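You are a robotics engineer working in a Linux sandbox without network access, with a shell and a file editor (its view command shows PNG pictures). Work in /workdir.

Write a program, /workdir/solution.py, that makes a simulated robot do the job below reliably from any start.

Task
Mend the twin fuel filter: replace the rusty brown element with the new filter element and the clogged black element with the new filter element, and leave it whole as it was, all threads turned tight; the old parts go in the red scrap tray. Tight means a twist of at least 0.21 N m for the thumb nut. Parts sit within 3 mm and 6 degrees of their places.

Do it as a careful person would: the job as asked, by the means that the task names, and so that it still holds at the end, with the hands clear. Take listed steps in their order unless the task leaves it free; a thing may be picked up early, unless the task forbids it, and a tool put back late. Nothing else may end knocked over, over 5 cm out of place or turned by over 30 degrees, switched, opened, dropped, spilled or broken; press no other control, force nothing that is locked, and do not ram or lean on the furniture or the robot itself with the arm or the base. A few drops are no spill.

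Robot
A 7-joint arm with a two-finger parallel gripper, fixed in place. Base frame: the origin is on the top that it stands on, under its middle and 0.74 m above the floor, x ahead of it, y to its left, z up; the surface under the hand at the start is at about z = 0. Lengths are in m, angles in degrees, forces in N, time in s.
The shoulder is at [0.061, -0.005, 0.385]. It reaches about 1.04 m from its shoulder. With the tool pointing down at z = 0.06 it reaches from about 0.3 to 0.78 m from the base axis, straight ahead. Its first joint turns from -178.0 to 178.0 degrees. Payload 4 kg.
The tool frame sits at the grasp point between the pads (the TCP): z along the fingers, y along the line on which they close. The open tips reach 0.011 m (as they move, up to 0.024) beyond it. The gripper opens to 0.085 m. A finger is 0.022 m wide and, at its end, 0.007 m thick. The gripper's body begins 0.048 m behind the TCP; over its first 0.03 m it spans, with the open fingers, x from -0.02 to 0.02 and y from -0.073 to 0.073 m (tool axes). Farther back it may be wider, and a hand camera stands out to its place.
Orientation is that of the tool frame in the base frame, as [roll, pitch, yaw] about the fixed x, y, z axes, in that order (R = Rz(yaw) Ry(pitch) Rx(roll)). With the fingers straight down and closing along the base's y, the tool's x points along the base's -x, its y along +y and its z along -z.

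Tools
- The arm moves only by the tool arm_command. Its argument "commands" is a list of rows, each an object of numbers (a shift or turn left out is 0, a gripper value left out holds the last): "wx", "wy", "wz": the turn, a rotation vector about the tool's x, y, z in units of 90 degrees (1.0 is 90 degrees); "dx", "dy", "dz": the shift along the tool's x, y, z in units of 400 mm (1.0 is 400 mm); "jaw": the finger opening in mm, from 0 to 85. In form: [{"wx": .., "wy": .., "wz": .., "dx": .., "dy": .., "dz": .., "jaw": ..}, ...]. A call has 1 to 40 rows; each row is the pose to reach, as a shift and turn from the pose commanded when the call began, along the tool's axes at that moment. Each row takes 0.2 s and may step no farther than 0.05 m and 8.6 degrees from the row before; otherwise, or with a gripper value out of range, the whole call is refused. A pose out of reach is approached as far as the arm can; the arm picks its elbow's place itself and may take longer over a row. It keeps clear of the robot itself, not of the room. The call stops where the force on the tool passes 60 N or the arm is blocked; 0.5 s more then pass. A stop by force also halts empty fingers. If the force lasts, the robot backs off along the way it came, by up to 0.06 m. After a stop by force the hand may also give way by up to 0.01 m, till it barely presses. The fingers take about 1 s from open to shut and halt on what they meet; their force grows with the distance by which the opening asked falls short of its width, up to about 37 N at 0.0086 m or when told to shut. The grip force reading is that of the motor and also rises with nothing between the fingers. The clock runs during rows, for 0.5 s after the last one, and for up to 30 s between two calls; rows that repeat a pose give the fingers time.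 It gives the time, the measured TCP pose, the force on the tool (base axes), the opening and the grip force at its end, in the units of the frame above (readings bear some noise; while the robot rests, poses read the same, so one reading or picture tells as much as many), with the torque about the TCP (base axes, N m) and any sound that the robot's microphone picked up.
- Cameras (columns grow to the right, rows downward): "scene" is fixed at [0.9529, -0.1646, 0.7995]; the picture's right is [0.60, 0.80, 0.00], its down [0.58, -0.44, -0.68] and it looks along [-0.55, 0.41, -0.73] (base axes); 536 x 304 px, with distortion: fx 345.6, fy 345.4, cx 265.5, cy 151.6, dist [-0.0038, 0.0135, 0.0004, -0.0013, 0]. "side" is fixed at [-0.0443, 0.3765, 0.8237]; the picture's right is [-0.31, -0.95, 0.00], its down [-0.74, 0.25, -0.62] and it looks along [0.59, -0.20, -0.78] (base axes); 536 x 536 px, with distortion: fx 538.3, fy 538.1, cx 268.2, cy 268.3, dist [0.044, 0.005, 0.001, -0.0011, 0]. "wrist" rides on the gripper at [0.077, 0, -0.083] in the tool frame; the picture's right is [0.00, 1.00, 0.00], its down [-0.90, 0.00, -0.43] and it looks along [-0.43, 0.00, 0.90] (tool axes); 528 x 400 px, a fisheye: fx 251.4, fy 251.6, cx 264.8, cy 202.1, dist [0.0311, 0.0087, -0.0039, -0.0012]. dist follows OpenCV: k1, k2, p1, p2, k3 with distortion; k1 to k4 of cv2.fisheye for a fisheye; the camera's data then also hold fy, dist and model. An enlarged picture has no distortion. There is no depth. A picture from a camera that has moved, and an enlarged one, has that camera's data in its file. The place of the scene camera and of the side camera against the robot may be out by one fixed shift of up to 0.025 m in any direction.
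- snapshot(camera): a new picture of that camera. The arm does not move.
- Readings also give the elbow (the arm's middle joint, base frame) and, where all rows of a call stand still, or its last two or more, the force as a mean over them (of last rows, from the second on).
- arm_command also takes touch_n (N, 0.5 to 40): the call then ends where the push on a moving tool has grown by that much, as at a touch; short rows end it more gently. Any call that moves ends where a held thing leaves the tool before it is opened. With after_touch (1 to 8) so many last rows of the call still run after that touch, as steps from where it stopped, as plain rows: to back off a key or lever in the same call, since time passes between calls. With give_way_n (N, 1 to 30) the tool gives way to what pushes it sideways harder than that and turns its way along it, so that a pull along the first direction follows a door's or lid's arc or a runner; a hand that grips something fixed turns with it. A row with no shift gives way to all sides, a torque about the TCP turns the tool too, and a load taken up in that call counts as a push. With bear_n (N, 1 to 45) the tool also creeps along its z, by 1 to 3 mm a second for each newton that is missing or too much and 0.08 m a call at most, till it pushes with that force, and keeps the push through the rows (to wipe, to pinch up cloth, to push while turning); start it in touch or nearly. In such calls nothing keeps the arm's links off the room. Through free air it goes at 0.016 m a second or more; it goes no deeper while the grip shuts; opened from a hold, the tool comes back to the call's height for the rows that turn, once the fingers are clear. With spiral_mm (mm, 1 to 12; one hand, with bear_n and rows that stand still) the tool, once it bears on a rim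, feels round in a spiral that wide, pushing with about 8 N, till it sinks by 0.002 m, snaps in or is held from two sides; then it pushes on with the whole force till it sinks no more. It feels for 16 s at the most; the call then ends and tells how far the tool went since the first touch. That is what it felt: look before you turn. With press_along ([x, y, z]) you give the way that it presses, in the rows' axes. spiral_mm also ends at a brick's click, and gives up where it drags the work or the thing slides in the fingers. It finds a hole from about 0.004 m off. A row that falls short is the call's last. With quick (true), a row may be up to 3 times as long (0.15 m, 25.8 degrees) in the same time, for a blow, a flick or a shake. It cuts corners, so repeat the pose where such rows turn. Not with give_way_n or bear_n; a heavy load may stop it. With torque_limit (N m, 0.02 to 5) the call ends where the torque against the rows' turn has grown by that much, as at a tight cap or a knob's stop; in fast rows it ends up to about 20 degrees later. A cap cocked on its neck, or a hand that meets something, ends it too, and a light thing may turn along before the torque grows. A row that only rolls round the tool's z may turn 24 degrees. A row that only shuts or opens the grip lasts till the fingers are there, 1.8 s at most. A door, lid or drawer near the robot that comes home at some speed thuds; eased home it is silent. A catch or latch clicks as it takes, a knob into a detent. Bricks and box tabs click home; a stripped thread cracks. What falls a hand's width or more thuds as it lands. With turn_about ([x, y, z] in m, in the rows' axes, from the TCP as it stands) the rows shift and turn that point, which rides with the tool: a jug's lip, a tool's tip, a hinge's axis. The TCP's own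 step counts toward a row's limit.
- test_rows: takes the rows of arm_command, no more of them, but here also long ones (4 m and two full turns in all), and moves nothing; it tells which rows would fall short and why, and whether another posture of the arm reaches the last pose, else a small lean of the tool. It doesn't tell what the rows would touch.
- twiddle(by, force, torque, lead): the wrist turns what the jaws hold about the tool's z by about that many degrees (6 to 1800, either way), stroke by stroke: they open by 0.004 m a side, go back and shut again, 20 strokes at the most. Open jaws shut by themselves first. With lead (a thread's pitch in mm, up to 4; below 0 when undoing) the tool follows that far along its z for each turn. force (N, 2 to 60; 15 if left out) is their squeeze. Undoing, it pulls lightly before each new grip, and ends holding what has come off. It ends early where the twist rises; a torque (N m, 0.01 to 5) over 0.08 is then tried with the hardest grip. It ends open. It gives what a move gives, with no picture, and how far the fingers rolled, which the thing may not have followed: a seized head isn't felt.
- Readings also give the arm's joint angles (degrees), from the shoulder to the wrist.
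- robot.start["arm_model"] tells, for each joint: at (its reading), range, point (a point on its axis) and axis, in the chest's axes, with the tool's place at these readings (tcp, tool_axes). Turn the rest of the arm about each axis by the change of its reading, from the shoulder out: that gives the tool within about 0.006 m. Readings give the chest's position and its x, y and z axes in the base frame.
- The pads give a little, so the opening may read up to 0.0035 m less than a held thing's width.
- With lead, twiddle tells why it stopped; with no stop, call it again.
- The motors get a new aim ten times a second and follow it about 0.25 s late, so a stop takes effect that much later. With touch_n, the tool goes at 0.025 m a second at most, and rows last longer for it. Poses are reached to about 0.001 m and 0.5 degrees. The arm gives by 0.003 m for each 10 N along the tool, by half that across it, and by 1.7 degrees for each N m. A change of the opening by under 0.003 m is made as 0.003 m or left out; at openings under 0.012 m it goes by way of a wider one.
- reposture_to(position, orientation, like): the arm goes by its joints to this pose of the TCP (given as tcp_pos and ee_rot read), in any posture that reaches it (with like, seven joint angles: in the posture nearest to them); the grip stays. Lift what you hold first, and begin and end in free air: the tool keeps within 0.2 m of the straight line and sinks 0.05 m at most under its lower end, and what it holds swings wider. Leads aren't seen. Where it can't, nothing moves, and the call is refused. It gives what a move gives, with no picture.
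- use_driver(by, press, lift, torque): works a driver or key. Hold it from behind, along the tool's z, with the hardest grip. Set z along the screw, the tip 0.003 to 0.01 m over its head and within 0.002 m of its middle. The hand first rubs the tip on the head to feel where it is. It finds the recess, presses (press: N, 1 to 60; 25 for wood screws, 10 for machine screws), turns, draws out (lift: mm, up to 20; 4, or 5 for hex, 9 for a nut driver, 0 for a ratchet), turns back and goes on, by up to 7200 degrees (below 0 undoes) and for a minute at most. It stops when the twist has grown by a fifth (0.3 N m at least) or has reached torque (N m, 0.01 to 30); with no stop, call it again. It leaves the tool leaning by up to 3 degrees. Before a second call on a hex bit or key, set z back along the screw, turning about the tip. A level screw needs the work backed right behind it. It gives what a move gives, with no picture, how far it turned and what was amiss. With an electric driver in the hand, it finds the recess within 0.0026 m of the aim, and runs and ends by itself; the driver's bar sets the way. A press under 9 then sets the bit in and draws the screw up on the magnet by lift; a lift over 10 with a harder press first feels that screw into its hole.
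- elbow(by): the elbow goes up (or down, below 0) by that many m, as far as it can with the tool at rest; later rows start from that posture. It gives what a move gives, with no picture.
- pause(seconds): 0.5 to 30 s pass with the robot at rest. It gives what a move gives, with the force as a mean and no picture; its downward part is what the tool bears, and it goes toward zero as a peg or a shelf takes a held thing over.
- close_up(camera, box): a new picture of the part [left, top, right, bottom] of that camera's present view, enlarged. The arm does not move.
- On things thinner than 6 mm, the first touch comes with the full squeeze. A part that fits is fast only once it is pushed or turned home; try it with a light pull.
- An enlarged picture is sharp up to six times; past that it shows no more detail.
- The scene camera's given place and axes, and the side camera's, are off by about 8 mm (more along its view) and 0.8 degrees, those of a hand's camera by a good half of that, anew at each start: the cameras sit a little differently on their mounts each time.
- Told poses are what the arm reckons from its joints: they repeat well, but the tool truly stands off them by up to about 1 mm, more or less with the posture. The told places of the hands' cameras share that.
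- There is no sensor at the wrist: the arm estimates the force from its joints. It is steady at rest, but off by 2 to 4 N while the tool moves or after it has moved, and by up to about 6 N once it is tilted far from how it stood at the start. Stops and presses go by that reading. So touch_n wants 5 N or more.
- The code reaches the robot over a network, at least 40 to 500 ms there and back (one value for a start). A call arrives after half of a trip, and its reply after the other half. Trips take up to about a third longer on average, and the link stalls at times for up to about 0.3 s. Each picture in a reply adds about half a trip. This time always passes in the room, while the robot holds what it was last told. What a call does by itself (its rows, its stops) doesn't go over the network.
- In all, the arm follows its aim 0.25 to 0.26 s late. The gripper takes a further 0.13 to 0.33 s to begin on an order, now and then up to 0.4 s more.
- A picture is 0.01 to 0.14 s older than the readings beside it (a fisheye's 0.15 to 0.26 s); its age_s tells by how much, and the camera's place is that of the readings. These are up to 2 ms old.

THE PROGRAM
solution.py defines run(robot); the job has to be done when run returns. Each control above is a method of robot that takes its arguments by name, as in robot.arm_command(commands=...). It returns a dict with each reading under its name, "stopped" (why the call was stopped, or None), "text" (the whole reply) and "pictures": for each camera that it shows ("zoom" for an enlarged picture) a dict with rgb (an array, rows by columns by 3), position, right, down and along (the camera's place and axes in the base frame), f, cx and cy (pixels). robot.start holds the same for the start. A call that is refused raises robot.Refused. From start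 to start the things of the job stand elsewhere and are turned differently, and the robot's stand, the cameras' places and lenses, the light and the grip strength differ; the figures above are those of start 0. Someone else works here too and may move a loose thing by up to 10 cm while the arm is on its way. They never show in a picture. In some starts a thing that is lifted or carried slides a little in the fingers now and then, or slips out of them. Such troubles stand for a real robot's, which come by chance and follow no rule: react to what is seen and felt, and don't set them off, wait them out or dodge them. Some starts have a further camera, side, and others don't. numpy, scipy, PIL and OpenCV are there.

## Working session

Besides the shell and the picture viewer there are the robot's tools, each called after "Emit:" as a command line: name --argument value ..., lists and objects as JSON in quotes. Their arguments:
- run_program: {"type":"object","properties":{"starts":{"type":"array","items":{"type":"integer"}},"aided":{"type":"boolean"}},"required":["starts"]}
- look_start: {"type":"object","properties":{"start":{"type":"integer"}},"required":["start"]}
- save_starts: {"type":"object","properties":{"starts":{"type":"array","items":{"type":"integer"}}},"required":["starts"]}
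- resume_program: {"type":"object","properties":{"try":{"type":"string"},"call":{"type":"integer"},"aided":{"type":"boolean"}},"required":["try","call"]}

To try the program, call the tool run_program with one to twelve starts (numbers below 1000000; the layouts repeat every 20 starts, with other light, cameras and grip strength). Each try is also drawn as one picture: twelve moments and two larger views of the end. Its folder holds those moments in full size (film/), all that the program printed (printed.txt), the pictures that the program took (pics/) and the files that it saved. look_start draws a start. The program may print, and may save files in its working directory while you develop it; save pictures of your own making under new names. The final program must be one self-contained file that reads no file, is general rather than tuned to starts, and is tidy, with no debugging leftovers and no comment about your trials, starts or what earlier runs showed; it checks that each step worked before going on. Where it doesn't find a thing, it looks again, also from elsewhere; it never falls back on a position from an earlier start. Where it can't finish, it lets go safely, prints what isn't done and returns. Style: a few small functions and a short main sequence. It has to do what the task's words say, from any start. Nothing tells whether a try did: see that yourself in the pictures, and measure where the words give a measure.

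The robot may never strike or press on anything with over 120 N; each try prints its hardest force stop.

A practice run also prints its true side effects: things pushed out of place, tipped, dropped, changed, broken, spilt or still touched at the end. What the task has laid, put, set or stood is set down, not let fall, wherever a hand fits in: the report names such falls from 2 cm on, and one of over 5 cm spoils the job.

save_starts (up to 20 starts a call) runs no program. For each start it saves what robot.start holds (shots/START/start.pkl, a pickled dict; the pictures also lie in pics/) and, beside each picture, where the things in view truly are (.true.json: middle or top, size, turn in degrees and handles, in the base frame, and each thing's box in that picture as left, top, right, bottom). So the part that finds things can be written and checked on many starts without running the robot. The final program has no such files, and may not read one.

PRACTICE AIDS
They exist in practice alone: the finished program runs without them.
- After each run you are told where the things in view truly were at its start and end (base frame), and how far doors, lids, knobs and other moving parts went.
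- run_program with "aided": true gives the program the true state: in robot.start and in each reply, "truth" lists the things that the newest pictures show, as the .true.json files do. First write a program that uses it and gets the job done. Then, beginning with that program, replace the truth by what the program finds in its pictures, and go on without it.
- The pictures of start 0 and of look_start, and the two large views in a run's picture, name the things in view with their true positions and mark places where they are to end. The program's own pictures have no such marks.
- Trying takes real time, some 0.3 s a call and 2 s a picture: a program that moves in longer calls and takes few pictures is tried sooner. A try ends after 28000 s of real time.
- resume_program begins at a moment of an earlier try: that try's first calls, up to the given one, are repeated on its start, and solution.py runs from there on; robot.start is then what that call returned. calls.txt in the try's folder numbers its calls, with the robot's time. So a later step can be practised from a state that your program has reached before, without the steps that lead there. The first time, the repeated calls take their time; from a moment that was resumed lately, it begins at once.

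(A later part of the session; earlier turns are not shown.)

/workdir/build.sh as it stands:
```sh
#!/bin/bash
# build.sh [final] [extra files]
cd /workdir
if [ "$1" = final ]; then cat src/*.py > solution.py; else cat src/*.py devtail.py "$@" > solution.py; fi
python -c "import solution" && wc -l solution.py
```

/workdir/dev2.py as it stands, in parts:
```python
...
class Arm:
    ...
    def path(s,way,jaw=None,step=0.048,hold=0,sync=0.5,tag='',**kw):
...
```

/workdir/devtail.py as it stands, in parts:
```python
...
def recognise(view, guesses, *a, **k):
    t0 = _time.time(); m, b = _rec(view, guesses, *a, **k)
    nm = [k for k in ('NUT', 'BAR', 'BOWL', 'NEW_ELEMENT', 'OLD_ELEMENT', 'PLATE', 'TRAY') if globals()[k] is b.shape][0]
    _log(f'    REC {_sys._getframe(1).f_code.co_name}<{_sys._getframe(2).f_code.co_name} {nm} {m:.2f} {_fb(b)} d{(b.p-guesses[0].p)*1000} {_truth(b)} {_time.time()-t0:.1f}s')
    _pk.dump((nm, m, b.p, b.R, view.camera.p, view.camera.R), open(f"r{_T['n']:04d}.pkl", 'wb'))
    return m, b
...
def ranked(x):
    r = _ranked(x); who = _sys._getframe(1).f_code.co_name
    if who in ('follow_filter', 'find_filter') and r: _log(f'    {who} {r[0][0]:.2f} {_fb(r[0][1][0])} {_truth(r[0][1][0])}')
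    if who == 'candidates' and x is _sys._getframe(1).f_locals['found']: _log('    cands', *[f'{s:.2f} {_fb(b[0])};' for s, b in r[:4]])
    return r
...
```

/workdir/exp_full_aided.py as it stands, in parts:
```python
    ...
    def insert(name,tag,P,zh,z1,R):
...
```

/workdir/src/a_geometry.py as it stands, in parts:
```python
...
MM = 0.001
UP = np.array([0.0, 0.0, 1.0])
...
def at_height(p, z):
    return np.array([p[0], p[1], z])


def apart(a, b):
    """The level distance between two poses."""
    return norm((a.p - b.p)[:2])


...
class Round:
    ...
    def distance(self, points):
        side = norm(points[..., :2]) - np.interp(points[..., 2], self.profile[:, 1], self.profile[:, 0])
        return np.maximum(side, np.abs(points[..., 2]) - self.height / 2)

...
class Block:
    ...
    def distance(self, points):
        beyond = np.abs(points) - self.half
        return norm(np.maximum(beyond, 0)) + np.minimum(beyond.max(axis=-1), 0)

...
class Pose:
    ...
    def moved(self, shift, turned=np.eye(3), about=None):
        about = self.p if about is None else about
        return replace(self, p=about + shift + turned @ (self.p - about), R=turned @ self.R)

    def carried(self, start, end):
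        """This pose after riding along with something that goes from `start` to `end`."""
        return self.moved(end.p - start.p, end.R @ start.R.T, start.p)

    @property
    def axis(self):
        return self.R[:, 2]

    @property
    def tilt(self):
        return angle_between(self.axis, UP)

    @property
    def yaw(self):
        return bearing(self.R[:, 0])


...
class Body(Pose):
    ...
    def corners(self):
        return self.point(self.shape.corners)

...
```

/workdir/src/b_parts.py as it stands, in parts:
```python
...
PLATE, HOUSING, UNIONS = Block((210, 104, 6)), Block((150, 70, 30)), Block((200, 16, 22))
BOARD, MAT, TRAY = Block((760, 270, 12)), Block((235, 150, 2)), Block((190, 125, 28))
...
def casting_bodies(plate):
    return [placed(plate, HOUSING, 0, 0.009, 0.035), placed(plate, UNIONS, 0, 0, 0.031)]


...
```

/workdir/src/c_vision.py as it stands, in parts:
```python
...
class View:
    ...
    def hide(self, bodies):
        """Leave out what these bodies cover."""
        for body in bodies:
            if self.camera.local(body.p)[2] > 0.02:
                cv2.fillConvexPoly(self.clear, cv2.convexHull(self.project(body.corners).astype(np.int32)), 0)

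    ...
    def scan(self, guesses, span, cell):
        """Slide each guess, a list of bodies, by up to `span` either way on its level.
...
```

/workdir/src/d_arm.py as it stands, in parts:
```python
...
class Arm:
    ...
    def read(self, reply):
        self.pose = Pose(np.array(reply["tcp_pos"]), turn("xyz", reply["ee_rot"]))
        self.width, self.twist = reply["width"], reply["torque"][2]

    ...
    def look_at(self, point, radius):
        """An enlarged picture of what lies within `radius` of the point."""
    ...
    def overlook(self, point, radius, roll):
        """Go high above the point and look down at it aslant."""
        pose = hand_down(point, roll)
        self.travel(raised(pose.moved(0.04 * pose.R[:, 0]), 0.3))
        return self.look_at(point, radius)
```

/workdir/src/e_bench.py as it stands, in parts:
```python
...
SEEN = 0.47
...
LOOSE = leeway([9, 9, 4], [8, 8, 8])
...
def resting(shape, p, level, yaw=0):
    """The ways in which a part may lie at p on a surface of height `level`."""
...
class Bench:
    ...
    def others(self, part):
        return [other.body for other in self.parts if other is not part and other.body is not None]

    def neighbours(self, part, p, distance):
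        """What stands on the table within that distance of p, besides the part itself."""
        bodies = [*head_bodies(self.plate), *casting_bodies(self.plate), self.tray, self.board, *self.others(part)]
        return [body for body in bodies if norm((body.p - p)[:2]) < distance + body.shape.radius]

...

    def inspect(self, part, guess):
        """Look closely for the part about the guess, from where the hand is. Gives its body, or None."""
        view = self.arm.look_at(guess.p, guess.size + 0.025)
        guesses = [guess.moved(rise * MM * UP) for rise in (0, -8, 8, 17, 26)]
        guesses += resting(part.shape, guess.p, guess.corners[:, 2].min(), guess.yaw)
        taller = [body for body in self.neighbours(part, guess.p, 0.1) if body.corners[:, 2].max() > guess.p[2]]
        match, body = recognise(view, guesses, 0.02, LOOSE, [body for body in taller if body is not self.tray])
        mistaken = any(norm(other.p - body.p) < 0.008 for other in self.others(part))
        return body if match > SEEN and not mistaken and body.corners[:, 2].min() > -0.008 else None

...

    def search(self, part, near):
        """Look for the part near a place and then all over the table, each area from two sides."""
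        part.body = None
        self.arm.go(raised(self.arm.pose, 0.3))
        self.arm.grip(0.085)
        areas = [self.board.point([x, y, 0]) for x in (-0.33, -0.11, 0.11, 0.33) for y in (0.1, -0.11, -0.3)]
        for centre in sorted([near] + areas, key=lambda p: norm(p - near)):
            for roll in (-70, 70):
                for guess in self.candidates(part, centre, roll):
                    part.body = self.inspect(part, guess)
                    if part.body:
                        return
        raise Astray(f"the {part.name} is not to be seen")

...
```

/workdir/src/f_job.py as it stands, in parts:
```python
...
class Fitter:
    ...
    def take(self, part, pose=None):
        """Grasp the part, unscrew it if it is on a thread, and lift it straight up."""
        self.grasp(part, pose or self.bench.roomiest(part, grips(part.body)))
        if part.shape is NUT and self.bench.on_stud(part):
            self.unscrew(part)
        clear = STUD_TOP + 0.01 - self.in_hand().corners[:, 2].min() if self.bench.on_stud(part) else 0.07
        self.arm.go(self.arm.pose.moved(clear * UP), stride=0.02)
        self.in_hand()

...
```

View /workdir/my/a1.png

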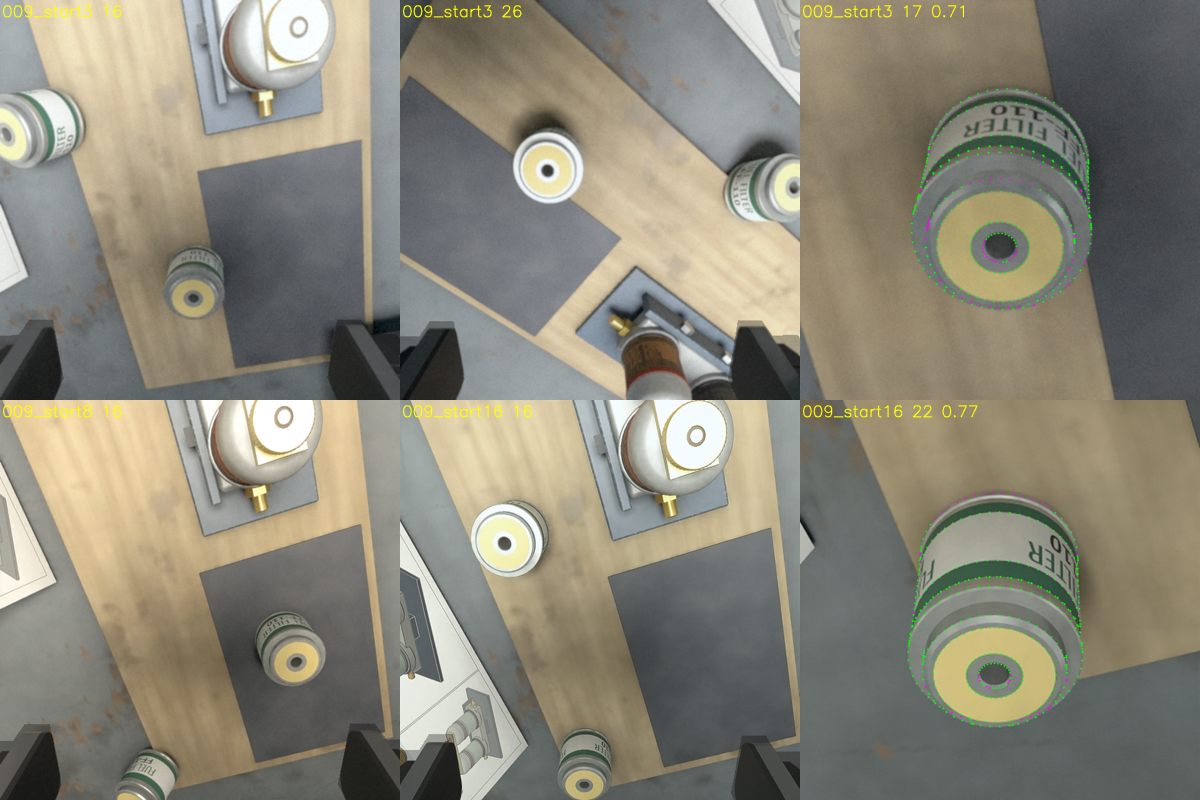

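```bash
cd /workdir && python - <<'E'
p='src/e_bench.py'; s=open(p).read()
a=s.index("    def inspect(self"); b=s.index("    def search(self")
s=s[:a]+'''    def is_possible(self, part, body):
        """Whether the part could be there without reaching into the table or into something else."""
        core = np.vstack([body.p, (body.p + body.corners) / 2])
        solids = self.others(part) + casting_bodies(self.plate)[:1]
        return core[:, 2].min() > -0.002 and all(np.mean(solid.distance(core) < -0.002) < 0.2 for solid in solids)

    def inspect(self, part, guess):
        """Look closely for the part about the guess, from where the hand is. Gives its body, or None."""
        view = self.arm.look_at(guess.p, guess.size + 0.025)
        guesses = [guess.moved(rise * MM * UP) for rise in (0, -8, 8, 17, 26)]
        guesses += resting(part.shape, guess.p, guess.foot, guess.yaw)
        taller = [body for body in self.neighbours(part, guess.p, 0.1) if body.top > guess.p[2] and body is not self.tray]
        match, body = recognise(view, guesses, 0.02, LOOSE, taller)
        return body if match > SEEN and self.is_possible(part, body) else None

    def candidates(self, part, centre, roll):
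        """The likeliest bodies of the part in an overview of the area about `centre`, on top of things or below."""
        view = self.arm.overlook(at_height(centre, 0.03), 0.2, roll)
        tiles = [centre + [x, y, 0] for x, y in itertools.product(np.linspace(-0.15, 0.15, 6), repeat=2)]
        things = [body for body in self.neighbours(part, centre, 0.3) if body.top > 0.015 and body.shape not in (TRAY, PLATE)]
        found, cell = [], max(part.shape.radius / 25, MM)
        for support in [*sorted(things, key=lambda body: -body.top), None]:
            for tile in tiles:
                if support is None or support.distance(at_height(tile, support.p[2])) < 0.03:
                    guesses = [[body] for body in resting(part.shape, tile, support.top if support else 0.008)]
                    found += [(score, bodies[0]) for score, bodies in ranked(view.scan(guesses, 0.033, cell))[:1]]
            view.hide([support] if support else [])
        chosen = []
        for score, body in ranked(found):
            if score > 0.3 and self.is_possible(part, body) and all(apart(body, other) > 0.02 for other in chosen):
                chosen.append(body)
        return chosen[:3]

'''+s[b:]
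open(p,'w').write(s)
p='src/a_geometry.py'; s=open(p).read()
s=s.replace('''    @property
    def size(self):''','''    @property
    def foot(self):
        return self.corners[:, 2].min()

    @property
    def top(self):
        return self.corners[:, 2].max()

    @property
    def size(self):''')
open(p,'w').write(s)
import re
for p in ('src/e_bench.py','src/f_job.py'):
    s=open(p).read()
    s=s.replace(".corners[:, 2].min()",".foot").replace(".corners[:, 2].max()",".top")
    open(p,'w').write(s)
E
grep -n "foot\|\.top" src/e_bench.py src/f_job.py | head -30; ./build.sh
```

```text
src/e_bench.py:31:    return [body.moved((level - body.foot) * UP) for body in bodies]
src/e_bench.py:50:    foot = ((body.corners - body.p) @ up).min()
src/e_bench.py:53:        tips = body.p + up * max(bite, foot + 0.001 + 0.011 * abs(np.sin(np.radians(lean))))
src/e_bench.py:181:        guesses += resting(part.shape, guess.p, guess.foot, guess.yaw)
src/e_bench.py:182:        taller = [body for body in self.neighbours(part, guess.p, 0.1) if body.top > guess.p[2] and body is not self.tray]
src/e_bench.py:190:        things = [body for body in self.neighbours(part, centre, 0.3) if body.top > 0.015 and body.shape not in (TRAY, PLATE)]
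src/e_bench.py:192:        for support in [*sorted(things, key=lambda body: -body.top), None]:
src/e_bench.py:195:                    guesses = [[body] for body in resting(part.shape, tile, support.top if support else 0.008)]
src/f_job.py:77:        clear = STUD_TOP + 0.01 - self.in_hand().foot if self.bench.on_stud(part) else 0.07
src/f_job.py:107:        return part.body.tilt < 10 and part.body.foot < 0.005 and self.bench.board.distance(part.body.p) > 0.04
src/f_job.py:128:        self.set_down([body.moved(-body.foot * UP)])
src/f_job.py:134:            entry = (STUD_TOP + 0.003 - target.foot) * UP
1209 solution.py
```

Emit:
run_program --starts '[0,3,8,10,12,16]' --aided true

```text
start 0: the program ran to its end; ended at 40 s after 16 calls; force stops 0; side effects: none; picture: runs/010_start0/film.png
truly, at the start (base frame, m): clamp bar middle [0.48, 0.205, 0.155], turned 0.0 degrees; new filter element middle [0.386, 0.374, 0.042], turned -61.0 degrees; filter bowl middle [0.434, 0.205, 0.134], turned 0.0 degrees; new filter element middle [0.218, 0.285, 0.043], turned -56.0 degrees; filter bowl middle [0.526, 0.205, 0.134], turned 0.0 degrees; thumb nut middle [0.434, 0.205, 0.167], turned 0.0 degrees; thumb nut middle [0.526, 0.205, 0.167], turned 0.0 degrees; rusty brown element middle [0.434, 0.205, 0.094], turned 0.0 degrees; clogged black element middle [0.526, 0.205, 0.094], turned 0.0 degrees; scrap top [0.725, 0.28, 0.016], turned 0.0 degrees; twin filter head middle [0.48, 0.205, 0.095], turned 0.0 degrees; filter board middle [0.48, 0.245, 0.007], turned 0.0 degrees; leaflet middle [0.438, 0.554, 0.133], turned 5.0 degrees; red scrap tray middle [0.725, 0.28, 0.026], turned 0.0 degrees
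truly, at the end (base frame, m): clamp bar middle [0.48, 0.205, 0.155], turned 0.0 degrees; new filter element middle [0.386, 0.374, 0.042], turned -61.0 degrees; filter bowl middle [0.434, 0.205, 0.134], turned 0.0 degrees; new filter element middle [0.218, 0.285, 0.043], turned -56.0 degrees; filter bowl middle [0.526, 0.205, 0.134], turned 0.0 degrees; thumb nut middle [0.434, 0.205, 0.167], turned 0.0 degrees; thumb nut middle [0.526, 0.205, 0.167], turned 0.0 degrees; rusty brown element middle [0.434, 0.205, 0.094], turned 0.0 degrees; clogged black element middle [0.526, 0.205, 0.094], turned 0.0 degrees; scrap top [0.725, 0.28, 0.016], turned 0.0 degrees; twin filter head middle [0.48, 0.205, 0.095], turned 0.0 degrees; filter board middle [0.48, 0.245, 0.007], turned 0.0 degrees; leaflet middle [0.438, 0.554, 0.133], turned 5.0 degrees
CRASH TypeError("'Body' object is not subscriptable")

start 3: the program ran to its end; ended at 31 s after 16 calls; force stops 0; side effects: none; picture: runs/010_start3/film.png
truly, at the start (base frame, m): clamp bar middle [0.43, 0.255, 0.155], turned 0.0 degrees; new filter element middle [0.196, 0.341, 0.043], turned -38.0 degrees; filter bowl middle [0.384, 0.255, 0.134], turned 0.0 degrees; new filter element middle [0.361, 0.445, 0.038], turned -153.0 degrees; filter bowl middle [0.476, 0.255, 0.134], turned 0.0 degrees; thumb nut middle [0.384, 0.255, 0.167], turned 0.0 degrees; thumb nut middle [0.476, 0.255, 0.167], turned 0.0 degrees; rusty brown element middle [0.384, 0.255, 0.094], turned 0.0 degrees; clogged black element middle [0.476, 0.255, 0.094], turned 0.0 degrees; scrap top [0.675, 0.33, 0.016], turned 0.0 degrees; twin filter head middle [0.43, 0.255, 0.095], turned 0.0 degrees; filter board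 middle [0.43, 0.295, 0.007], turned 0.0 degrees
truly, at the end (base frame, m): clamp bar middle [0.43, 0.255, 0.155], turned 0.0 degrees; new filter element middle [0.196, 0.341, 0.043], turned -38.0 degrees; filter bowl middle [0.384, 0.255, 0.134], turned 0.0 degrees; new filter element middle [0.361, 0.445, 0.038], turned -153.0 degrees; filter bowl middle [0.476, 0.255, 0.134], turned 0.0 degrees; thumb nut middle [0.384, 0.255, 0.167], turned 0.0 degrees; thumb nut middle [0.476, 0.255, 0.167], turned 0.0 degrees; rusty brown element middle [0.384, 0.255, 0.094], turned 0.0 degrees; clogged black element middle [0.476, 0.255, 0.094], turned 0.0 degrees; scrap top [0.675, 0.33, 0.016], turned 0.0 degrees; twin filter head middle [0.43, 0.255, 0.095], turned 0.0 degrees; filter board middle [0.43, 0.295, 0.007], turned 0.0 degrees; leaflet middle [0.431, 0.608, 0.133], turned -1.0 degrees
CRASH TypeError("'Body' object is not subscriptable")

start 8: the program ran to its end; ended at 36 s after 16 calls; force stops 0; side effects: none; picture: runs/010_start8/film.png
truly, at the start (base frame, m): clamp bar middle [0.484, -0.124, 0.155], turned -45.0 degrees; new filter element middle [0.33, 0.035, 0.044], turned -52.0 degrees; filter bowl middle [0.452, -0.091, 0.134], turned -45.0 degrees; new filter element middle [0.377, 0.252, 0.038], turned 146.0 degrees; filter bowl middle [0.517, -0.156, 0.134], turned -45.0 degrees; thumb nut middle [0.452, -0.091, 0.167], turned -45.0 degrees; thumb nut middle [0.517, -0.156, 0.167], turned -45.0 degrees; rusty brown element middle [0.452, -0.091, 0.094], turned -45.0 degrees; clogged black element middle [0.517, -0.156, 0.094], turned -45.0 degrees; scrap top [0.711, -0.244, 0.016], turned -45.0 degrees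; twin filter head middle [0.484, -0.124, 0.095], turned -45.0 degrees; filter board middle [0.513, -0.096, 0.007], turned -45.0 degrees
truly, at the end (base frame, m): clamp bar middle [0.484, -0.124, 0.155], turned -45.0 degrees; new filter element middle [0.33, 0.035, 0.044], turned -52.0 degrees; filter bowl middle [0.452, -0.091, 0.134], turned -45.0 degrees; new filter element middle [0.377, 0.252, 0.038], turned 146.0 degrees; filter bowl middle [0.517, -0.156, 0.134], turned -45.0 degrees; thumb nut middle [0.452, -0.091, 0.167], turned -45.0 degrees; thumb nut middle [0.517, -0.156, 0.167], turned -45.0 degrees; rusty brown element middle [0.452, -0.091, 0.094], turned -45.0 degrees; clogged black element middle [0.517, -0.156, 0.094], turned -45.0 degrees; scrap top [0.711, -0.244, 0.016], turned -45.0 degrees; twin filter head middle [0.484, -0.124, 0.095], turned -45.0 degrees; filter board middle [0.513, -0.096, 0.007], turned -45.0 degrees; leaflet middle [0.768, 0.013, 0.133], turned -45.0 degrees
CRASH TypeError("'Body' object is not subscriptable")

start 10: the program ran to its end; ended at 34 s after 16 calls; force stops 0; side effects: none; picture: runs/010_start10/film.png
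truly, at the start (base frame, m): clamp bar middle [0.48, 0.255, 0.155], turned 0.0 degrees; new filter element middle [0.487, 0.348, 0.042], turned 180.0 degrees; filter bowl middle [0.434, 0.255, 0.134], turned 0.0 degrees; new filter element middle [0.223, 0.428, 0.042], turned -170.0 degrees; filter bowl middle [0.526, 0.255, 0.134], turned 0.0 degrees; thumb nut middle [0.434, 0.255, 0.167], turned 0.0 degrees; thumb nut middle [0.526, 0.255, 0.167], turned 0.0 degrees; rusty brown element middle [0.434, 0.255, 0.094], turned 0.0 degrees; clogged black element middle [0.526, 0.255, 0.094], turned 0.0 degrees; scrap top [0.725, 0.33, 0.016], turned 0.0 degrees; twin filter head middle [0.48, 0.255, 0.095], turned 0.0 degrees; filter board middle [0.48, 0.295, 0.007], turned 0.0 degrees; leaflet middle [0.596, 0.575, 0.133], turned -6.0 degrees
truly, at the end (base frame, m): clamp bar middle [0.48, 0.255, 0.155], turned 0.0 degrees; new filter element middle [0.487, 0.348, 0.042], turned 180.0 degrees; filter bowl middle [0.434, 0.255, 0.134], turned 0.0 degrees; new filter element middle [0.223, 0.428, 0.042], turned -170.0 degrees; filter bowl middle [0.526, 0.255, 0.134], turned 0.0 degrees; thumb nut middle [0.434, 0.255, 0.167], turned 0.0 degrees; thumb nut middle [0.526, 0.255, 0.167], turned 0.0 degrees; rusty brown element middle [0.434, 0.255, 0.094], turned 0.0 degrees; clogged black element middle [0.526, 0.255, 0.094], turned 0.0 degrees; scrap top [0.725, 0.33, 0.016], turned 0.0 degrees; twin filter head middle [0.48, 0.255, 0.095], turned 0.0 degrees; filter board middle [0.48, 0.295, 0.007], turned 0.0 degrees; leaflet middle [0.596, 0.575, 0.133], turned -6.0 degrees
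CRASH TypeError("'Body' object is not subscriptable")

start 12: the program ran to its end; ended at 31 s after 16 calls; force stops 0; side effects: none; picture: runs/010_start12/film.png
truly, at the start (base frame, m): clamp bar middle [0.48, 0.255, 0.155], turned 0.0 degrees; new filter element middle [0.414, 0.405, 0.042], turned -173.0 degrees; filter bowl middle [0.434, 0.255, 0.134], turned 0.0 degrees; new filter element middle [0.256, 0.265, 0.044], turned 163.0 degrees; filter bowl middle [0.526, 0.255, 0.134], turned 0.0 degrees; thumb nut middle [0.434, 0.255, 0.167], turned 0.0 degrees; thumb nut middle [0.526, 0.255, 0.167], turned 0.0 degrees; rusty brown element middle [0.434, 0.255, 0.094], turned 0.0 degrees; clogged black element middle [0.526, 0.255, 0.094], turned 0.0 degrees; scrap top [0.725, 0.33, 0.016], turned 0.0 degrees; twin filter head middle [0.48, 0.255, 0.095], turned 0.0 degrees; filter board middle [0.48, 0.295, 0.007], turned 0.0 degrees; red scrap tray middle [0.725, 0.33, 0.026], turned 0.0 degrees
truly, at the end (base frame, m): clamp bar middle [0.48, 0.255, 0.155], turned 0.0 degrees; new filter element middle [0.414, 0.405, 0.042], turned -173.0 degrees; filter bowl middle [0.434, 0.255, 0.134], turned 0.0 degrees; new filter element middle [0.256, 0.265, 0.044], turned 163.0 degrees; filter bowl middle [0.526, 0.255, 0.134], turned 0.0 degrees; thumb nut middle [0.434, 0.255, 0.167], turned 0.0 degrees; thumb nut middle [0.526, 0.255, 0.167], turned 0.0 degrees; rusty brown element middle [0.434, 0.255, 0.094], turned 0.0 degrees; clogged black element middle [0.526, 0.255, 0.094], turned 0.0 degrees; scrap top [0.725, 0.33, 0.016], turned 0.0 degrees; twin filter head middle [0.48, 0.255, 0.095], turned 0.0 degrees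; filter board middle [0.48, 0.295, 0.007], turned 0.0 degrees; leaflet middle [0.49, 0.571, 0.133], turned 6.0 degrees
CRASH TypeError("'Body' object is not subscriptable")

start 16: the program ran to its end; ended at 30 s after 16 calls; force stops 0; side effects: none; picture: runs/010_start16/film.png
truly, at the start (base frame, m): clamp bar middle [0.484, -0.124, 0.155], turned -45.0 degrees; new filter element middle [0.524, 0.02, 0.042], turned 155.0 degrees; filter bowl middle [0.452, -0.091, 0.134], turned -45.0 degrees; new filter element middle [0.362, 0.202, 0.042], turned -138.0 degrees; filter bowl middle [0.517, -0.156, 0.134], turned -45.0 degrees; thumb nut middle [0.452, -0.091, 0.167], turned -45.0 degrees; thumb nut middle [0.517, -0.156, 0.167], turned -45.0 degrees; rusty brown element middle [0.452, -0.091, 0.094], turned -45.0 degrees; clogged black element middle [0.517, -0.156, 0.094], turned -45.0 degrees; scrap top [0.711, -0.244, 0.016], turned -45.0 degrees; twin filter head middle [0.484, -0.124, 0.095], turned -45.0 degrees; leaflet middle [0.643, 0.172, 0.133], turned -40.0 degrees; filter board middle [0.513, -0.096, 0.007], turned -45.0 degrees
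truly, at the end (base frame, m): clamp bar middle [0.484, -0.124, 0.155], turned -45.0 degrees; new filter element middle [0.524, 0.02, 0.042], turned 155.0 degrees; filter bowl middle [0.452, -0.091, 0.134], turned -45.0 degrees; new filter element middle [0.362, 0.202, 0.042], turned -138.0 degrees; filter bowl middle [0.517, -0.156, 0.134], turned -45.0 degrees; thumb nut middle [0.452, -0.091, 0.167], turned -45.0 degrees; thumb nut middle [0.517, -0.156, 0.167], turned -45.0 degrees; rusty brown element middle [0.452, -0.091, 0.094], turned -45.0 degrees; clogged black element middle [0.517, -0.156, 0.094], turned -45.0 degrees; scrap top [0.711, -0.244, 0.016], turned -45.0 degrees; twin filter head middle [0.484, -0.124, 0.095], turned -45.0 degrees; filter board middle [0.513, -0.096, 0.007], turned -45.0 degrees; leaflet middle [0.643, 0.172, 0.133], turned -40.0 degrees
CRASH TypeError("'Body' object is not subscriptable")
```

```bash
cd /workdir && sed -i 's/{s:.2f} {_fb(b\[0\])};/{s:.2f} {_fb(b)};/' devtail.py && ./build.sh && cat > replay.py <<'E'
# offline replay of a recorded run with the present solution.py: python replay.py run [n]
import sys,os,glob
sys.path.insert(0,'/workdir'); import solution as S
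run=f'/workdir/runs/{sys.argv[1]}'; n=int(sys.argv[2]) if len(sys.argv)>2 else len(glob.glob(run+'/c*.pkl'))-1
os.makedirs('/tmp/rp',exist_ok=True); os.chdir('/tmp/rp')
class R:
    class Refused(Exception): pass
S.REPLAY=(run,n); S.run(R())
E
python replay.py 010_start3; tail -12 /tmp/rp/log.txt | cut -c1-250; grep cands /tmp/rp/log.txt
```

```text
1209 solution.py
CRASH AttributeError("'R' object has no attribute 'close_up'")
    part.body = self.inspect(part, guess)
                ~~~~~~~~~~~~^^^^^^^^^^^^^
  File "/workdir/solution.py", line 772, in inspect
    view = self.arm.look_at(guess.p, guess.size + 0.025)
  File "/workdir/solution.py", line 587, in look_at
    return self.view(self.robot.close_up(camera="wrist", box=box), "zoom")
                     ~~~~~~~~~~~~~~~~~~~^^^^^^^^^^^^^^^^^^^^^^^^^
  File "/workdir/solution.py", line 1156, in call
    try: r = dict(getattr(s.r, name)(**kw))
                  ~~~~~~~^^^^^^^^^^^
AttributeError: 'R' object has no attribute 'close_up'
END
    cands 0.69 [362.4 446.5  45.7] tilt 20.0 yaw 90.0; 0.69 [195.1 343.4  38. ] tilt 0.0 yaw 0.0; 0.68 [195.7 343.4  38. ] tilt 180.0 yaw 180.0; 0.56 [361.7 445.5  38. ] tilt 180.0 yaw 180.0;
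```

Emit:
run_program --starts '[3]' --aided true

```text
start 3: the program ran to its end; ended at 658 s after 365 calls; force stops 0; side effects: none; picture: runs/011_start3/film.png
truly, at the start (base frame, m): clamp bar middle [0.43, 0.255, 0.155], turned 0.0 degrees; new filter element middle [0.196, 0.341, 0.043], turned -38.0 degrees; filter bowl middle [0.384, 0.255, 0.134], turned 0.0 degrees; new filter element middle [0.361, 0.445, 0.038], turned -153.0 degrees; filter bowl middle [0.476, 0.255, 0.134], turned 0.0 degrees; thumb nut middle [0.384, 0.255, 0.167], turned 0.0 degrees; thumb nut middle [0.476, 0.255, 0.167], turned 0.0 degrees; rusty brown element middle [0.384, 0.255, 0.094], turned 0.0 degrees; clogged black element middle [0.476, 0.255, 0.094], turned 0.0 degrees; scrap top [0.675, 0.33, 0.016], turned 0.0 degrees; twin filter head middle [0.43, 0.255, 0.095], turned 0.0 degrees; filter board middle [0.43, 0.295, 0.007], turned 0.0 degrees
truly, at the end (base frame, m): clamp bar middle [0.431, 0.256, 0.155], turned 0.0 degrees; new filter element middle [0.385, 0.256, 0.094], turned -67.0 degrees; filter bowl middle [0.385, 0.256, 0.134], turned -30.0 degrees; new filter element middle [0.477, 0.256, 0.094], turned -47.0 degrees; filter bowl middle [0.477, 0.256, 0.134], turned -1.0 degrees; thumb nut middle [0.427, -0.003, 0.009], turned -148.0 degrees; thumb nut middle [0.489, -0.002, 0.009], turned -145.0 degrees; rusty brown element middle [0.62, 0.353, 0.046], turned 0.0 degrees; clogged black element middle [0.659, 0.304, 0.046], turned -46.0 degrees; scrap top [0.675, 0.33, 0.016], turned 0.0 degrees; twin filter head middle [0.43, 0.255, 0.095], turned 0.0 degrees; filter board middle [0.43, 0.295, 0.007], turned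 0.0 degrees; red scrap tray middle [0.675, 0.33, 0.026], turned 0.0 degrees
Stopped, as the hand cannot get at the clamp bar. Not done: fit the clamp bar; tighten the first thumb nut; tighten the second thumb nut; check on the first old element; check on the second old element
```

```bash
cd /workdir && cat > sm.sh <<'E'
# summary of a run log: sm.sh run [from] [to] [all]
awk -v a=${2:-0} -v b=${3:-99999} -v all=${4:-0} '/^#/{n=substr($1,2)+0; if(all&&n>=a&&n<=b&&$2!~/^look_at/)print; next} n>=a&&n<=b{print n,$0}' /workdir/runs/${1/_/_start}/log.txt | sed -E 's/ +/ /g; s/\[ /[/g; s/ \]/]/g; s/REC //; s/_ELEMENT//; s/ tilt / t/g; s/ yaw / y/g; s/inspect<//; s/look_in_hand</H:/; s/ [0-9.]+s$//; s/stopped: the force on the tool changed.*/TOUCH/; s/, /,/g' | cut -c1-${5:-200}
E
chmod +x sm.sh; ./sm.sh 011_3
```

```text
1 find_filter 0.58 [427.1 248. 15.] t0.0 y0.0 ERR [-2.9 -7. -80.] T t0 y0.0
12 calibrate -> True [-0.3 0.4 -10.5] [-0.5 0.1 -0.1] [429.3 256.2 15.] t0.0 y0.3 ERR [-0.7 1.2 -80.] T t0 y0.0
12 == find_spare first new element
12 == search first new element
16 cands 0.70 [192.9 343.4 38.] t0.0 y0.0; 0.69 [360.2 447.6 45.7] t20.0 y90.0; 0.68 [193.5 343.4 38.] t180.0 y180.0; 0.56 [360.5 445.5 38.] t180.0 y180.0;
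17 search NEW 0.71 [194.9 342.5 43.6] t2.2 y-0.0 d[2.1 -0.9 5.6] ERR [-1.1 1.5 0.6] T t2 y-38.0
17 == find_spare second new element
17 == search second new element
21 cands 0.71 [360.2 447.6 45.7] t20.0 y90.0; 0.56 [355.9 445.1 45.7] t20.0 y45.0; 0.54 [390.3 264.4 189.] t180.0 y180.0; 0.53 [389.2 264.4 181.5] t180.0 y180.0;
22 search NEW 0.72 [359.9 447.1 38.8] t22.5 y91.6 d[-0.4 -0.5 -7.] ERR [-1.1 2.1 0.8] T t23 y-153.0
22 == take_off first thumb nut
24 locate NUT 0.67 [383.6 256.5 168.] t0.0 y0.3 d[0.2 0.5 0.5] ERR [-0.4 1.5 1.] T t0 y0.0
27 grasp NUT 0.66 [383.9 256.3 168.5] t3.0 y0.3 d[0.4 -0.2 0.5] ERR [-0.1 1.3 1.5] T t0 y0.0
64 H:set_down NUT 0.64 [426.8 -1.9 52.4] t0.3 y-15.3 d[-0.1 0.1 -0.9] ERR [-0.2 1.1 0.4] T t2 y-149.0
70 locate NUT 0.76 [426.7 -2.3 8.8] t0.2 y-14.9 d[-0. 0. -0.4] ERR [-0.3 0.7 -0.2] T t0 y-148.0
70 == take_off second thumb nut
72 locate NUT 0.66 [475.5 255.8 167.4] t0.0 y0.3 d[0.1 -0.6 -0.1] ERR [-0.5 0.8 0.4] T t0 y0.0
75 grasp NUT 0.63 [475.5 256.1 168.1] t0.0 y0.3 d[0.1 0.3 0.7] ERR [-0.5 1.1 1.1] T t0 y0.0
112 H:set_down NUT 0.67 [486.5 -1.5 50.4] t0.1 y0.1 d[0. 0.1 -1.8] ERR [-0.5 0.5 0.4] T t0 y-145.0
118 locate NUT 0.73 [488.9 -1.4 9.1] t0.0 y0.1 d[2.4 0.5 0.6] ERR [-0.1 0.6 0.1] T t0 y-145.0
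118 == take_off clamp bar
120 locate BAR 0.67 [429.3 256.1 153.] t1.9 y0.0 d[-0. -0.1 -2.] ERR [-0.7 1.1 -2.] T t0 y0.0
123 grasp BAR 0.62 [428.9 256.1 153.9] t4.0 y0.2 d[-0.4 -0. 0.9] ERR [-1.1 1.1 -1.1] T t0 y0.0
128 H:set_down BAR 0.74 [609.1 -20.5 49.4] t1.8 y-0.4 d[0.7 -0.4 1.5] ERR [0.1 0.5 0.4] T t4 y0.0
134 locate BAR 0.85 [607.4 -20.7 4.6] t0.0 y0.1 d[1.2 1.1 -1.9] ERR [0.4 1.3 0.6] T t0 y0.0
134 == take_off first bowl
136 locate BOWL 0.60 [384.1 255.4 133.8] t0.0 y0.2 d[0.8 -0.5 -0.2] ERR [0.1 0.4 -0.2] T t0 y0.0
139 grasp BOWL 0.64 [384.1 255.6 135.1] t2.0 y0.2 d[0. 0.1 1.3] ERR [0.1 0.6 1.1] T t0 y0.0
144 H:set_down BOWL 0.71 [447.3 88.3 61.9] t2.1 y-29.8 d[-0.3 -0. -0.4] ERR [0.3 1.3 0.9] T t2 y-30.0
150 locate BOWL 0.69 [447.6 88.4 18.7] t0.0 y-29.7 d[-0.2 0.6 0.1] ERR [0.6 1.4 0.7] T t0 y-30.0
150 == take_off second bowl
152 locate BOWL 0.71 [476.1 256.1 135.2] t2.1 y0.3 d[0.8 -0.3 1.2] ERR [0.1 1.1 1.2] T t0 y0.0
155 grasp BOWL 0.65 [475.8 255.8 135.] t2.1 y0.3 d[-0.3 -0.3 -0.2] ERR [-0.2 0.8 1.] T t0 y0.0
160 H:set_down BOWL 0.65 [546.9 88.5 61.8] t2.7 y-14.7 d[-0.3 0.5 -0.2] ERR [-0.1 0.5 0.8] T t2 y-15.0
166 locate BOWL 0.64 [547.7 88.1 18.3] t0.1 y-15.1 d[1.1 0.1 -0.2] ERR [-0.3 1.1 0.3] T t0 y-16.0
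166 == scrap first old element
168 find_flat<scrap TRAY 0.60 [675.6 329.2 22.4] t4.0 y-0.2 d[3.5 6.2 -3.6] ERR [0.6 -0.8 -3.6] T t0 y0.0
170 locate OLD 0.62 [384.2 256. 93.4] t0.0 y0.3 d[0.9 -0. -0.6] ERR [0.2 1. -0.6] T t0 y0.0
173 grasp OLD 0.55 [383.7 255.4 94.1] t0.0 y0.3 d[-0.5 -0.6 0.7] ERR [-0.3 0.4 0.1] T t0 y0.0
178 H:set_down OLD 0.58 [620.2 353.5 91.7] t4.1 y-0.1 d[-0.4 -0.1 -0.2] ERR [-0.8 0.5 0.7] T t4 y0.0
184 locate OLD 0.61 [619.3 352.9 45.7] t0.0 y-0.1 d[-1. -2. -1.3] ERR [-0.7 -0.1 -0.3] T t0 y0.0
184 == scrap second old element
186 find_flat<scrap TRAY 0.53 [675.2 329.1 22.] t4.0 y-0.0 d[-0.4 -0.1 -0.4] ERR [0.2 -0.9 -4.] T t0 y0.0
188 locate OLD 0.61 [475.8 256.3 94.2] t0.0 y0.3 d[0.4 -0.1 0.2] ERR [-0.2 1.3 0.2] T t0 y0.0
191 grasp OLD 0.59 [476.5 256.4 86.6] t176.7 y-179.7 d[0.7 0.1 -7.6] ERR [0.5 1.4 -7.4] T t0 y0.0
191 !! Slip the second old element is not between the fingers
195 locate OLD 0.61 [474.6 256.2 93.3] t0.0 y0.3 d[-0.7 -0.2 -0.7] ERR [-1.4 1.2 -0.7] T t0 y0.0
198 grasp OLD 0.57 [475.9 255.4 93.2] t0.0 y0.3 d[1.3 -0.8 -0.] ERR [-0.1 0.4 -0.8] T t0 y0.0
203 H:set_down OLD 0.53 [659.2 306.5 91.] t4.0 y-44.8 d[-0.5 0.3 0.4] ERR [-0.8 1.5 0.] T t4 y-45.0
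209 locate OLD 0.65 [657.7 305.4 45.6] t0.0 y-45.2 d[-2.6 1.2 -0.3] ERR [-1.3 1.4 -0.4] T t0 y-46.0
209 == fit first new element
211 locate NEW 0.76 [196.2 341.4 42.6] t2.2 y0.0 d[1.2 -1.1 -1.] ERR [0.2 -0.6 -0.4] T t2 y-38.0
214 grasp NEW 0.67 [195.4 341.4 44.1] t2.2 y0.0 d[-0.8 0. 1.5] ERR [-0.6 -0.6 1.1] T t2 y-38.0
219 H:put_on_stud NEW 0.68 [344.7 225.3 227.6] t0.4 y-29.6 d[-0.2 0.4 -0.6] ERR [-1.3 0.3 -0.4] T t1 y-67.0
220 follow_filter 0.65 [430.3 256.7 15.] t0.0 y0.1 ERR [0.3 1.7 -80.] T t0 y0.0
227 follow_filter 0.66 [429.3 255.9 15.] t0.0 y0.2 ERR [-0.7 0.9 -80.] T t0 y0.0
229 locate NEW 0.71 [383.3 255.9 93.9] t0.0 y-30.0 d[-0.7 -0.4 -0.3] ERR [-1.7 -0.1 -0.1] T t0 y-67.0
229 == fit second new element
231 locate NEW 0.68 [360.7 446.2 39.7] t22.5 y91.5 d[0.8 -0.9 0.9] ERR [-0.3 1.2 1.7] T t22 y-152.0
234 grasp NEW 0.71 [360.2 446.3 39.9] t22.5 y91.5 d[-0.5 0. 0.2] ERR [-0.8 1.3 1.9] T t22 y-152.0
239 H:put_on_stud NEW 0.73 [431.3 235.7 246.8] t0.2 y-165.1 d[-0.5 -0.3 -0.8] ERR [-0.7 0.7 0.8] T t1 y-47.0
241 H:set_down NEW 0.70 [347.6 89.1 73.8] t0.3 y-179.8 d[-0.2 0.9 -0.2] ERR [-0.4 1.1 0.8] T t1 y-61.0
247 locate NEW 0.70 [347.7 87.3 30.4] t0.0 y179.8 d[2.4 -0.5 0.3] ERR [-0.3 0.3 0.4] T t0 y-62.0
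250 grasp NEW 0.64 [347.2 87.3 30.5] t0.0 y179.9 d[-0.5 0.1 0.1] ERR [-0.8 0.3 0.5] T t0 y-62.0
255 H:put_on_stud NEW 0.65 [432.8 228.8 229.6] t0.1 y-165.0 d[-0.5 -0.3 -0.8] ERR [-1.2 -0.2 -0.4] T t0 y-47.0
256 follow_filter 0.57 [430. 256.4 15.] t0.0 y0.0 ERR [0. 1.4 -80.] T t0 y0.0
263 follow_filter 0.58 [430.5 255.9 15.] t0.0 y0.2 ERR [0.5 0.9 -80.] T t0 y0.0
265 locate NEW 0.70 [476.1 256.2 94.1] t0.0 y-165.1 d[0.4 0.3 0.] ERR [-0.9 0.2 0.1] T t0 y-47.0
265 == fit first bowl
267 locate BOWL 0.67 [442.4 89. 19.1] t0.0 y-29.7 d[-5.3 0.6 0.4] ERR [70.4 -3. 1.1] T t0 y-30.0
270 grasp BOWL 0.27 [420.5 100.2 17.6] t177.4 y150.3 d[-21.9 11.2 -1.5] ERR [62.5 8.2 -0.4] T t0 y-31.0
270 !! Slip the first bowl is not between the fingers
274 locate BOWL 0.19 [422.7 97.6 32.8] t90.0 y-164.9 d[-20. 8.7 9.3] ERR [64.7 5.6 14.8] T t0 y-31.0
274 == search first bowl
278 cands 0.67 [545.1 73.6 53.3] t180.0 y180.0; 0.63 [361.7 88.4 25.5] t0.0 y0.0; 0.62 [371.9 83.7 25.5] t180.0 y180.0; 0.49 [552.5 85.9 61.9] t20.0 y-90.0;
279 search BOWL 0.41 [546.6 80.3 33.4] t180.0 y179.9 d[1.5 6.7 -19.9] ERR [-1.4 -6.7 15.4] T t0 y-16.0
280 search BOWL 0.61 [358.4 93.8 17.5] t0.0 y-0.1 d[-3.3 5.4 -8.] ERR [0.4 1.8 -0.5] T t0 y-31.0
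282 locate BOWL 0.71 [358.8 92.8 19.] t0.0 y-0.1 d[0.4 -1. 1.5] ERR [0.8 0.8 1.] T t0 y-31.0
285 grasp BOWL 0.70 [358.1 92.9 18.6] t0.0 y-0.2 d[-0.7 0.1 -0.5] ERR [0.1 0.9 0.6] T t0 y-31.0
290 H:put_on_stud BOWL 0.70 [341. 229.6 216.5] t0.1 y0.3 d[-0.2 -0.3 -0.3] ERR [0. 0.6 1.5] T t0 y-30.0
291 follow_filter 0.55 [430.9 256.8 15.] t0.0 y0.3 ERR [0.9 1.8 -80.] T t0 y0.0
297 follow_filter 0.51 [430.4 256.2 15.] t0.0 y0.3 ERR [0.4 1.2 -80.] T t0 y0.0
299 locate BOWL 0.68 [384. 256.1 134.4] t0.1 y0.3 d[-0.4 -0.5 -0.3] ERR [-1. 0.1 0.4] T t0 y-30.0
299 == fit second bowl
301 locate BOWL 0.63 [547.4 87.9 19.2] t0.0 y-15.1 d[-0.3 -0.2 0.9] ERR [-0.6 0.9 1.2] T t0 y-16.0
304 grasp BOWL 0.62 [547.1 87.5 18.5] t0.0 y-15.1 d[-0.3 -0.4 -0.7] ERR [-0.9 0.5 0.5] T t0 y-16.0
309 H:put_on_stud BOWL 0.71 [430.4 234.9 217.6] t0.2 y0.4 d[-0.1 -0.3 0.] ERR [-0.6 0.9 0.6] T t0 y0.0
310 follow_filter 0.59 [430.6 256.6 15.] t0.0 y0.1 ERR [0.6 1.6 -80.] T t0 y0.0
318 follow_filter 0.50 [430.4 256.2 15.] t0.0 y-0.0 ERR [0.4 1.2 -80.] T t0 y0.0
320 locate BOWL 0.65 [476.1 256.8 134.1] t0.0 y-0.1 d[-0.7 0.4 -0.4] ERR [-0.9 0.8 0.1] T t0 y-1.0
320 == fit clamp bar
322 locate BAR 0.86 [607.7 -21.3 5.6] t0.0 y0.1 d[0.3 -0.7 1.] ERR [0.7 0.7 1.6] T t0 y0.0
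325 grasp BAR 0.74 [607.9 -21.6 5.3] t0.0 y0.1 d[0.2 -0.3 -0.3] ERR [0.9 0.4 1.3] T t0 y0.0
330 H:put_on_stud BAR 0.66 [380. 256. 204.1] t0.4 y-0.1 d[-0.9 -0.3 -0.6] ERR [-1. 1. 0.1] T t0 y0.0
331 follow_filter 0.49 [430.4 256.7 15.] t0.0 y-0.4 ERR [0.4 1.7 -80.] T t0 y0.0
339 follow_filter 0.43 [430.7 256.8 15.] t0.0 y-0.1 ERR [0.7 1.8 -80.] T t0 y0.0
341 locate BAR 0.70 [429.8 257.2 152.5] t2.3 y-0.0 d[-0.7 0.7 -3.1] ERR [-1.2 1.2 -2.5] T t0 y0.0
341 == search clamp bar
345 cands 0.42 [473.2 211.3 155.6] t0.0 y0.0; 0.42 [447.9 211.3 128.1] t0.0 y5.0; 0.41 [590.7 328.8 12.] t0.0 y-90.0; 0.39 [436. 253.6 181.] t0.0 y-5.0;
346 search BAR 0.42 [468.8 211.6 166.9] t0.0 y1.0 d[-4.5 0.3 11.3] ERR [37.8 -44.4 11.9] T t0 y0.0
347 search BAR 0.33 [446.1 213.3 124.2] t0.0 y1.0 d[-1.8 2. -3.9] ERR [15.1 -42.7 -30.8] T t0 y0.0
348 search BAR 0.40 [598.1 338.7 15.7] t5.6 y-90.3 d[7.4 10. 3.7] ERR [167.1 82.7 -139.3] T t0 y0.0
350 cands 0.50 [420.8 319.4 156.] t0.0 y0.0; 0.50 [423.4 266.2 181.] t0.0 y0.0; 0.45 [320.3 256.9 68.] t0.0 y-90.0; 0.45 [320.3 256.1 68.] t0.0 y-90.0;
351 search BAR 0.55 [418.4 319.1 168.9] t0.0 y0.3 d[-2.4 -0.3 12.9] ERR [-12.6 63.1 13.9] T t0 y0.0
353 locate BAR 0.43 [445.5 300.3 155.3] t0.0 y0.3 d[27.1 -18.8 -13.6] ERR [14.5 44.3 0.3] T t0 y0.0
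353 == search clamp bar
357 cands 0.45 [472.9 211.4 155.6] t0.0 y0.0; 0.43 [445.9 211.4 155.6] t0.0 y0.0; 0.41 [430.7 208.8 128.1] t0.0 y0.0; 0.40 [478. 208.8 128.1] t0.0 y0.0;
358 search BAR 0.51 [458.7 211.8 146.6] t8.9 y0.1 d[-14.2 0.4 -9.] ERR [27.7 -44.2 -8.4] T t0 y0.0
358 !! Astray the hand has no room at the clamp bar
358 == search clamp bar
362 cands 0.45 [481.1 206.3 68.] t0.0 y0.0; 0.41 [481.1 208.8 54.] t0.0 y0.0; 0.40 [596. 344.1 12.] t0.0 y-90.0; 0.40 [593.5 332.2 12.] t0.0 y-90.0;
363 search BAR 0.51 [474.5 203.8 86.9] t10.9 y0.4 d[-6.6 -2.5 18.9] ERR [43.5 -52.2 -68.1] T t0 y0.0
363 !! Astray the hand cannot get at the clamp bar
365 END
```

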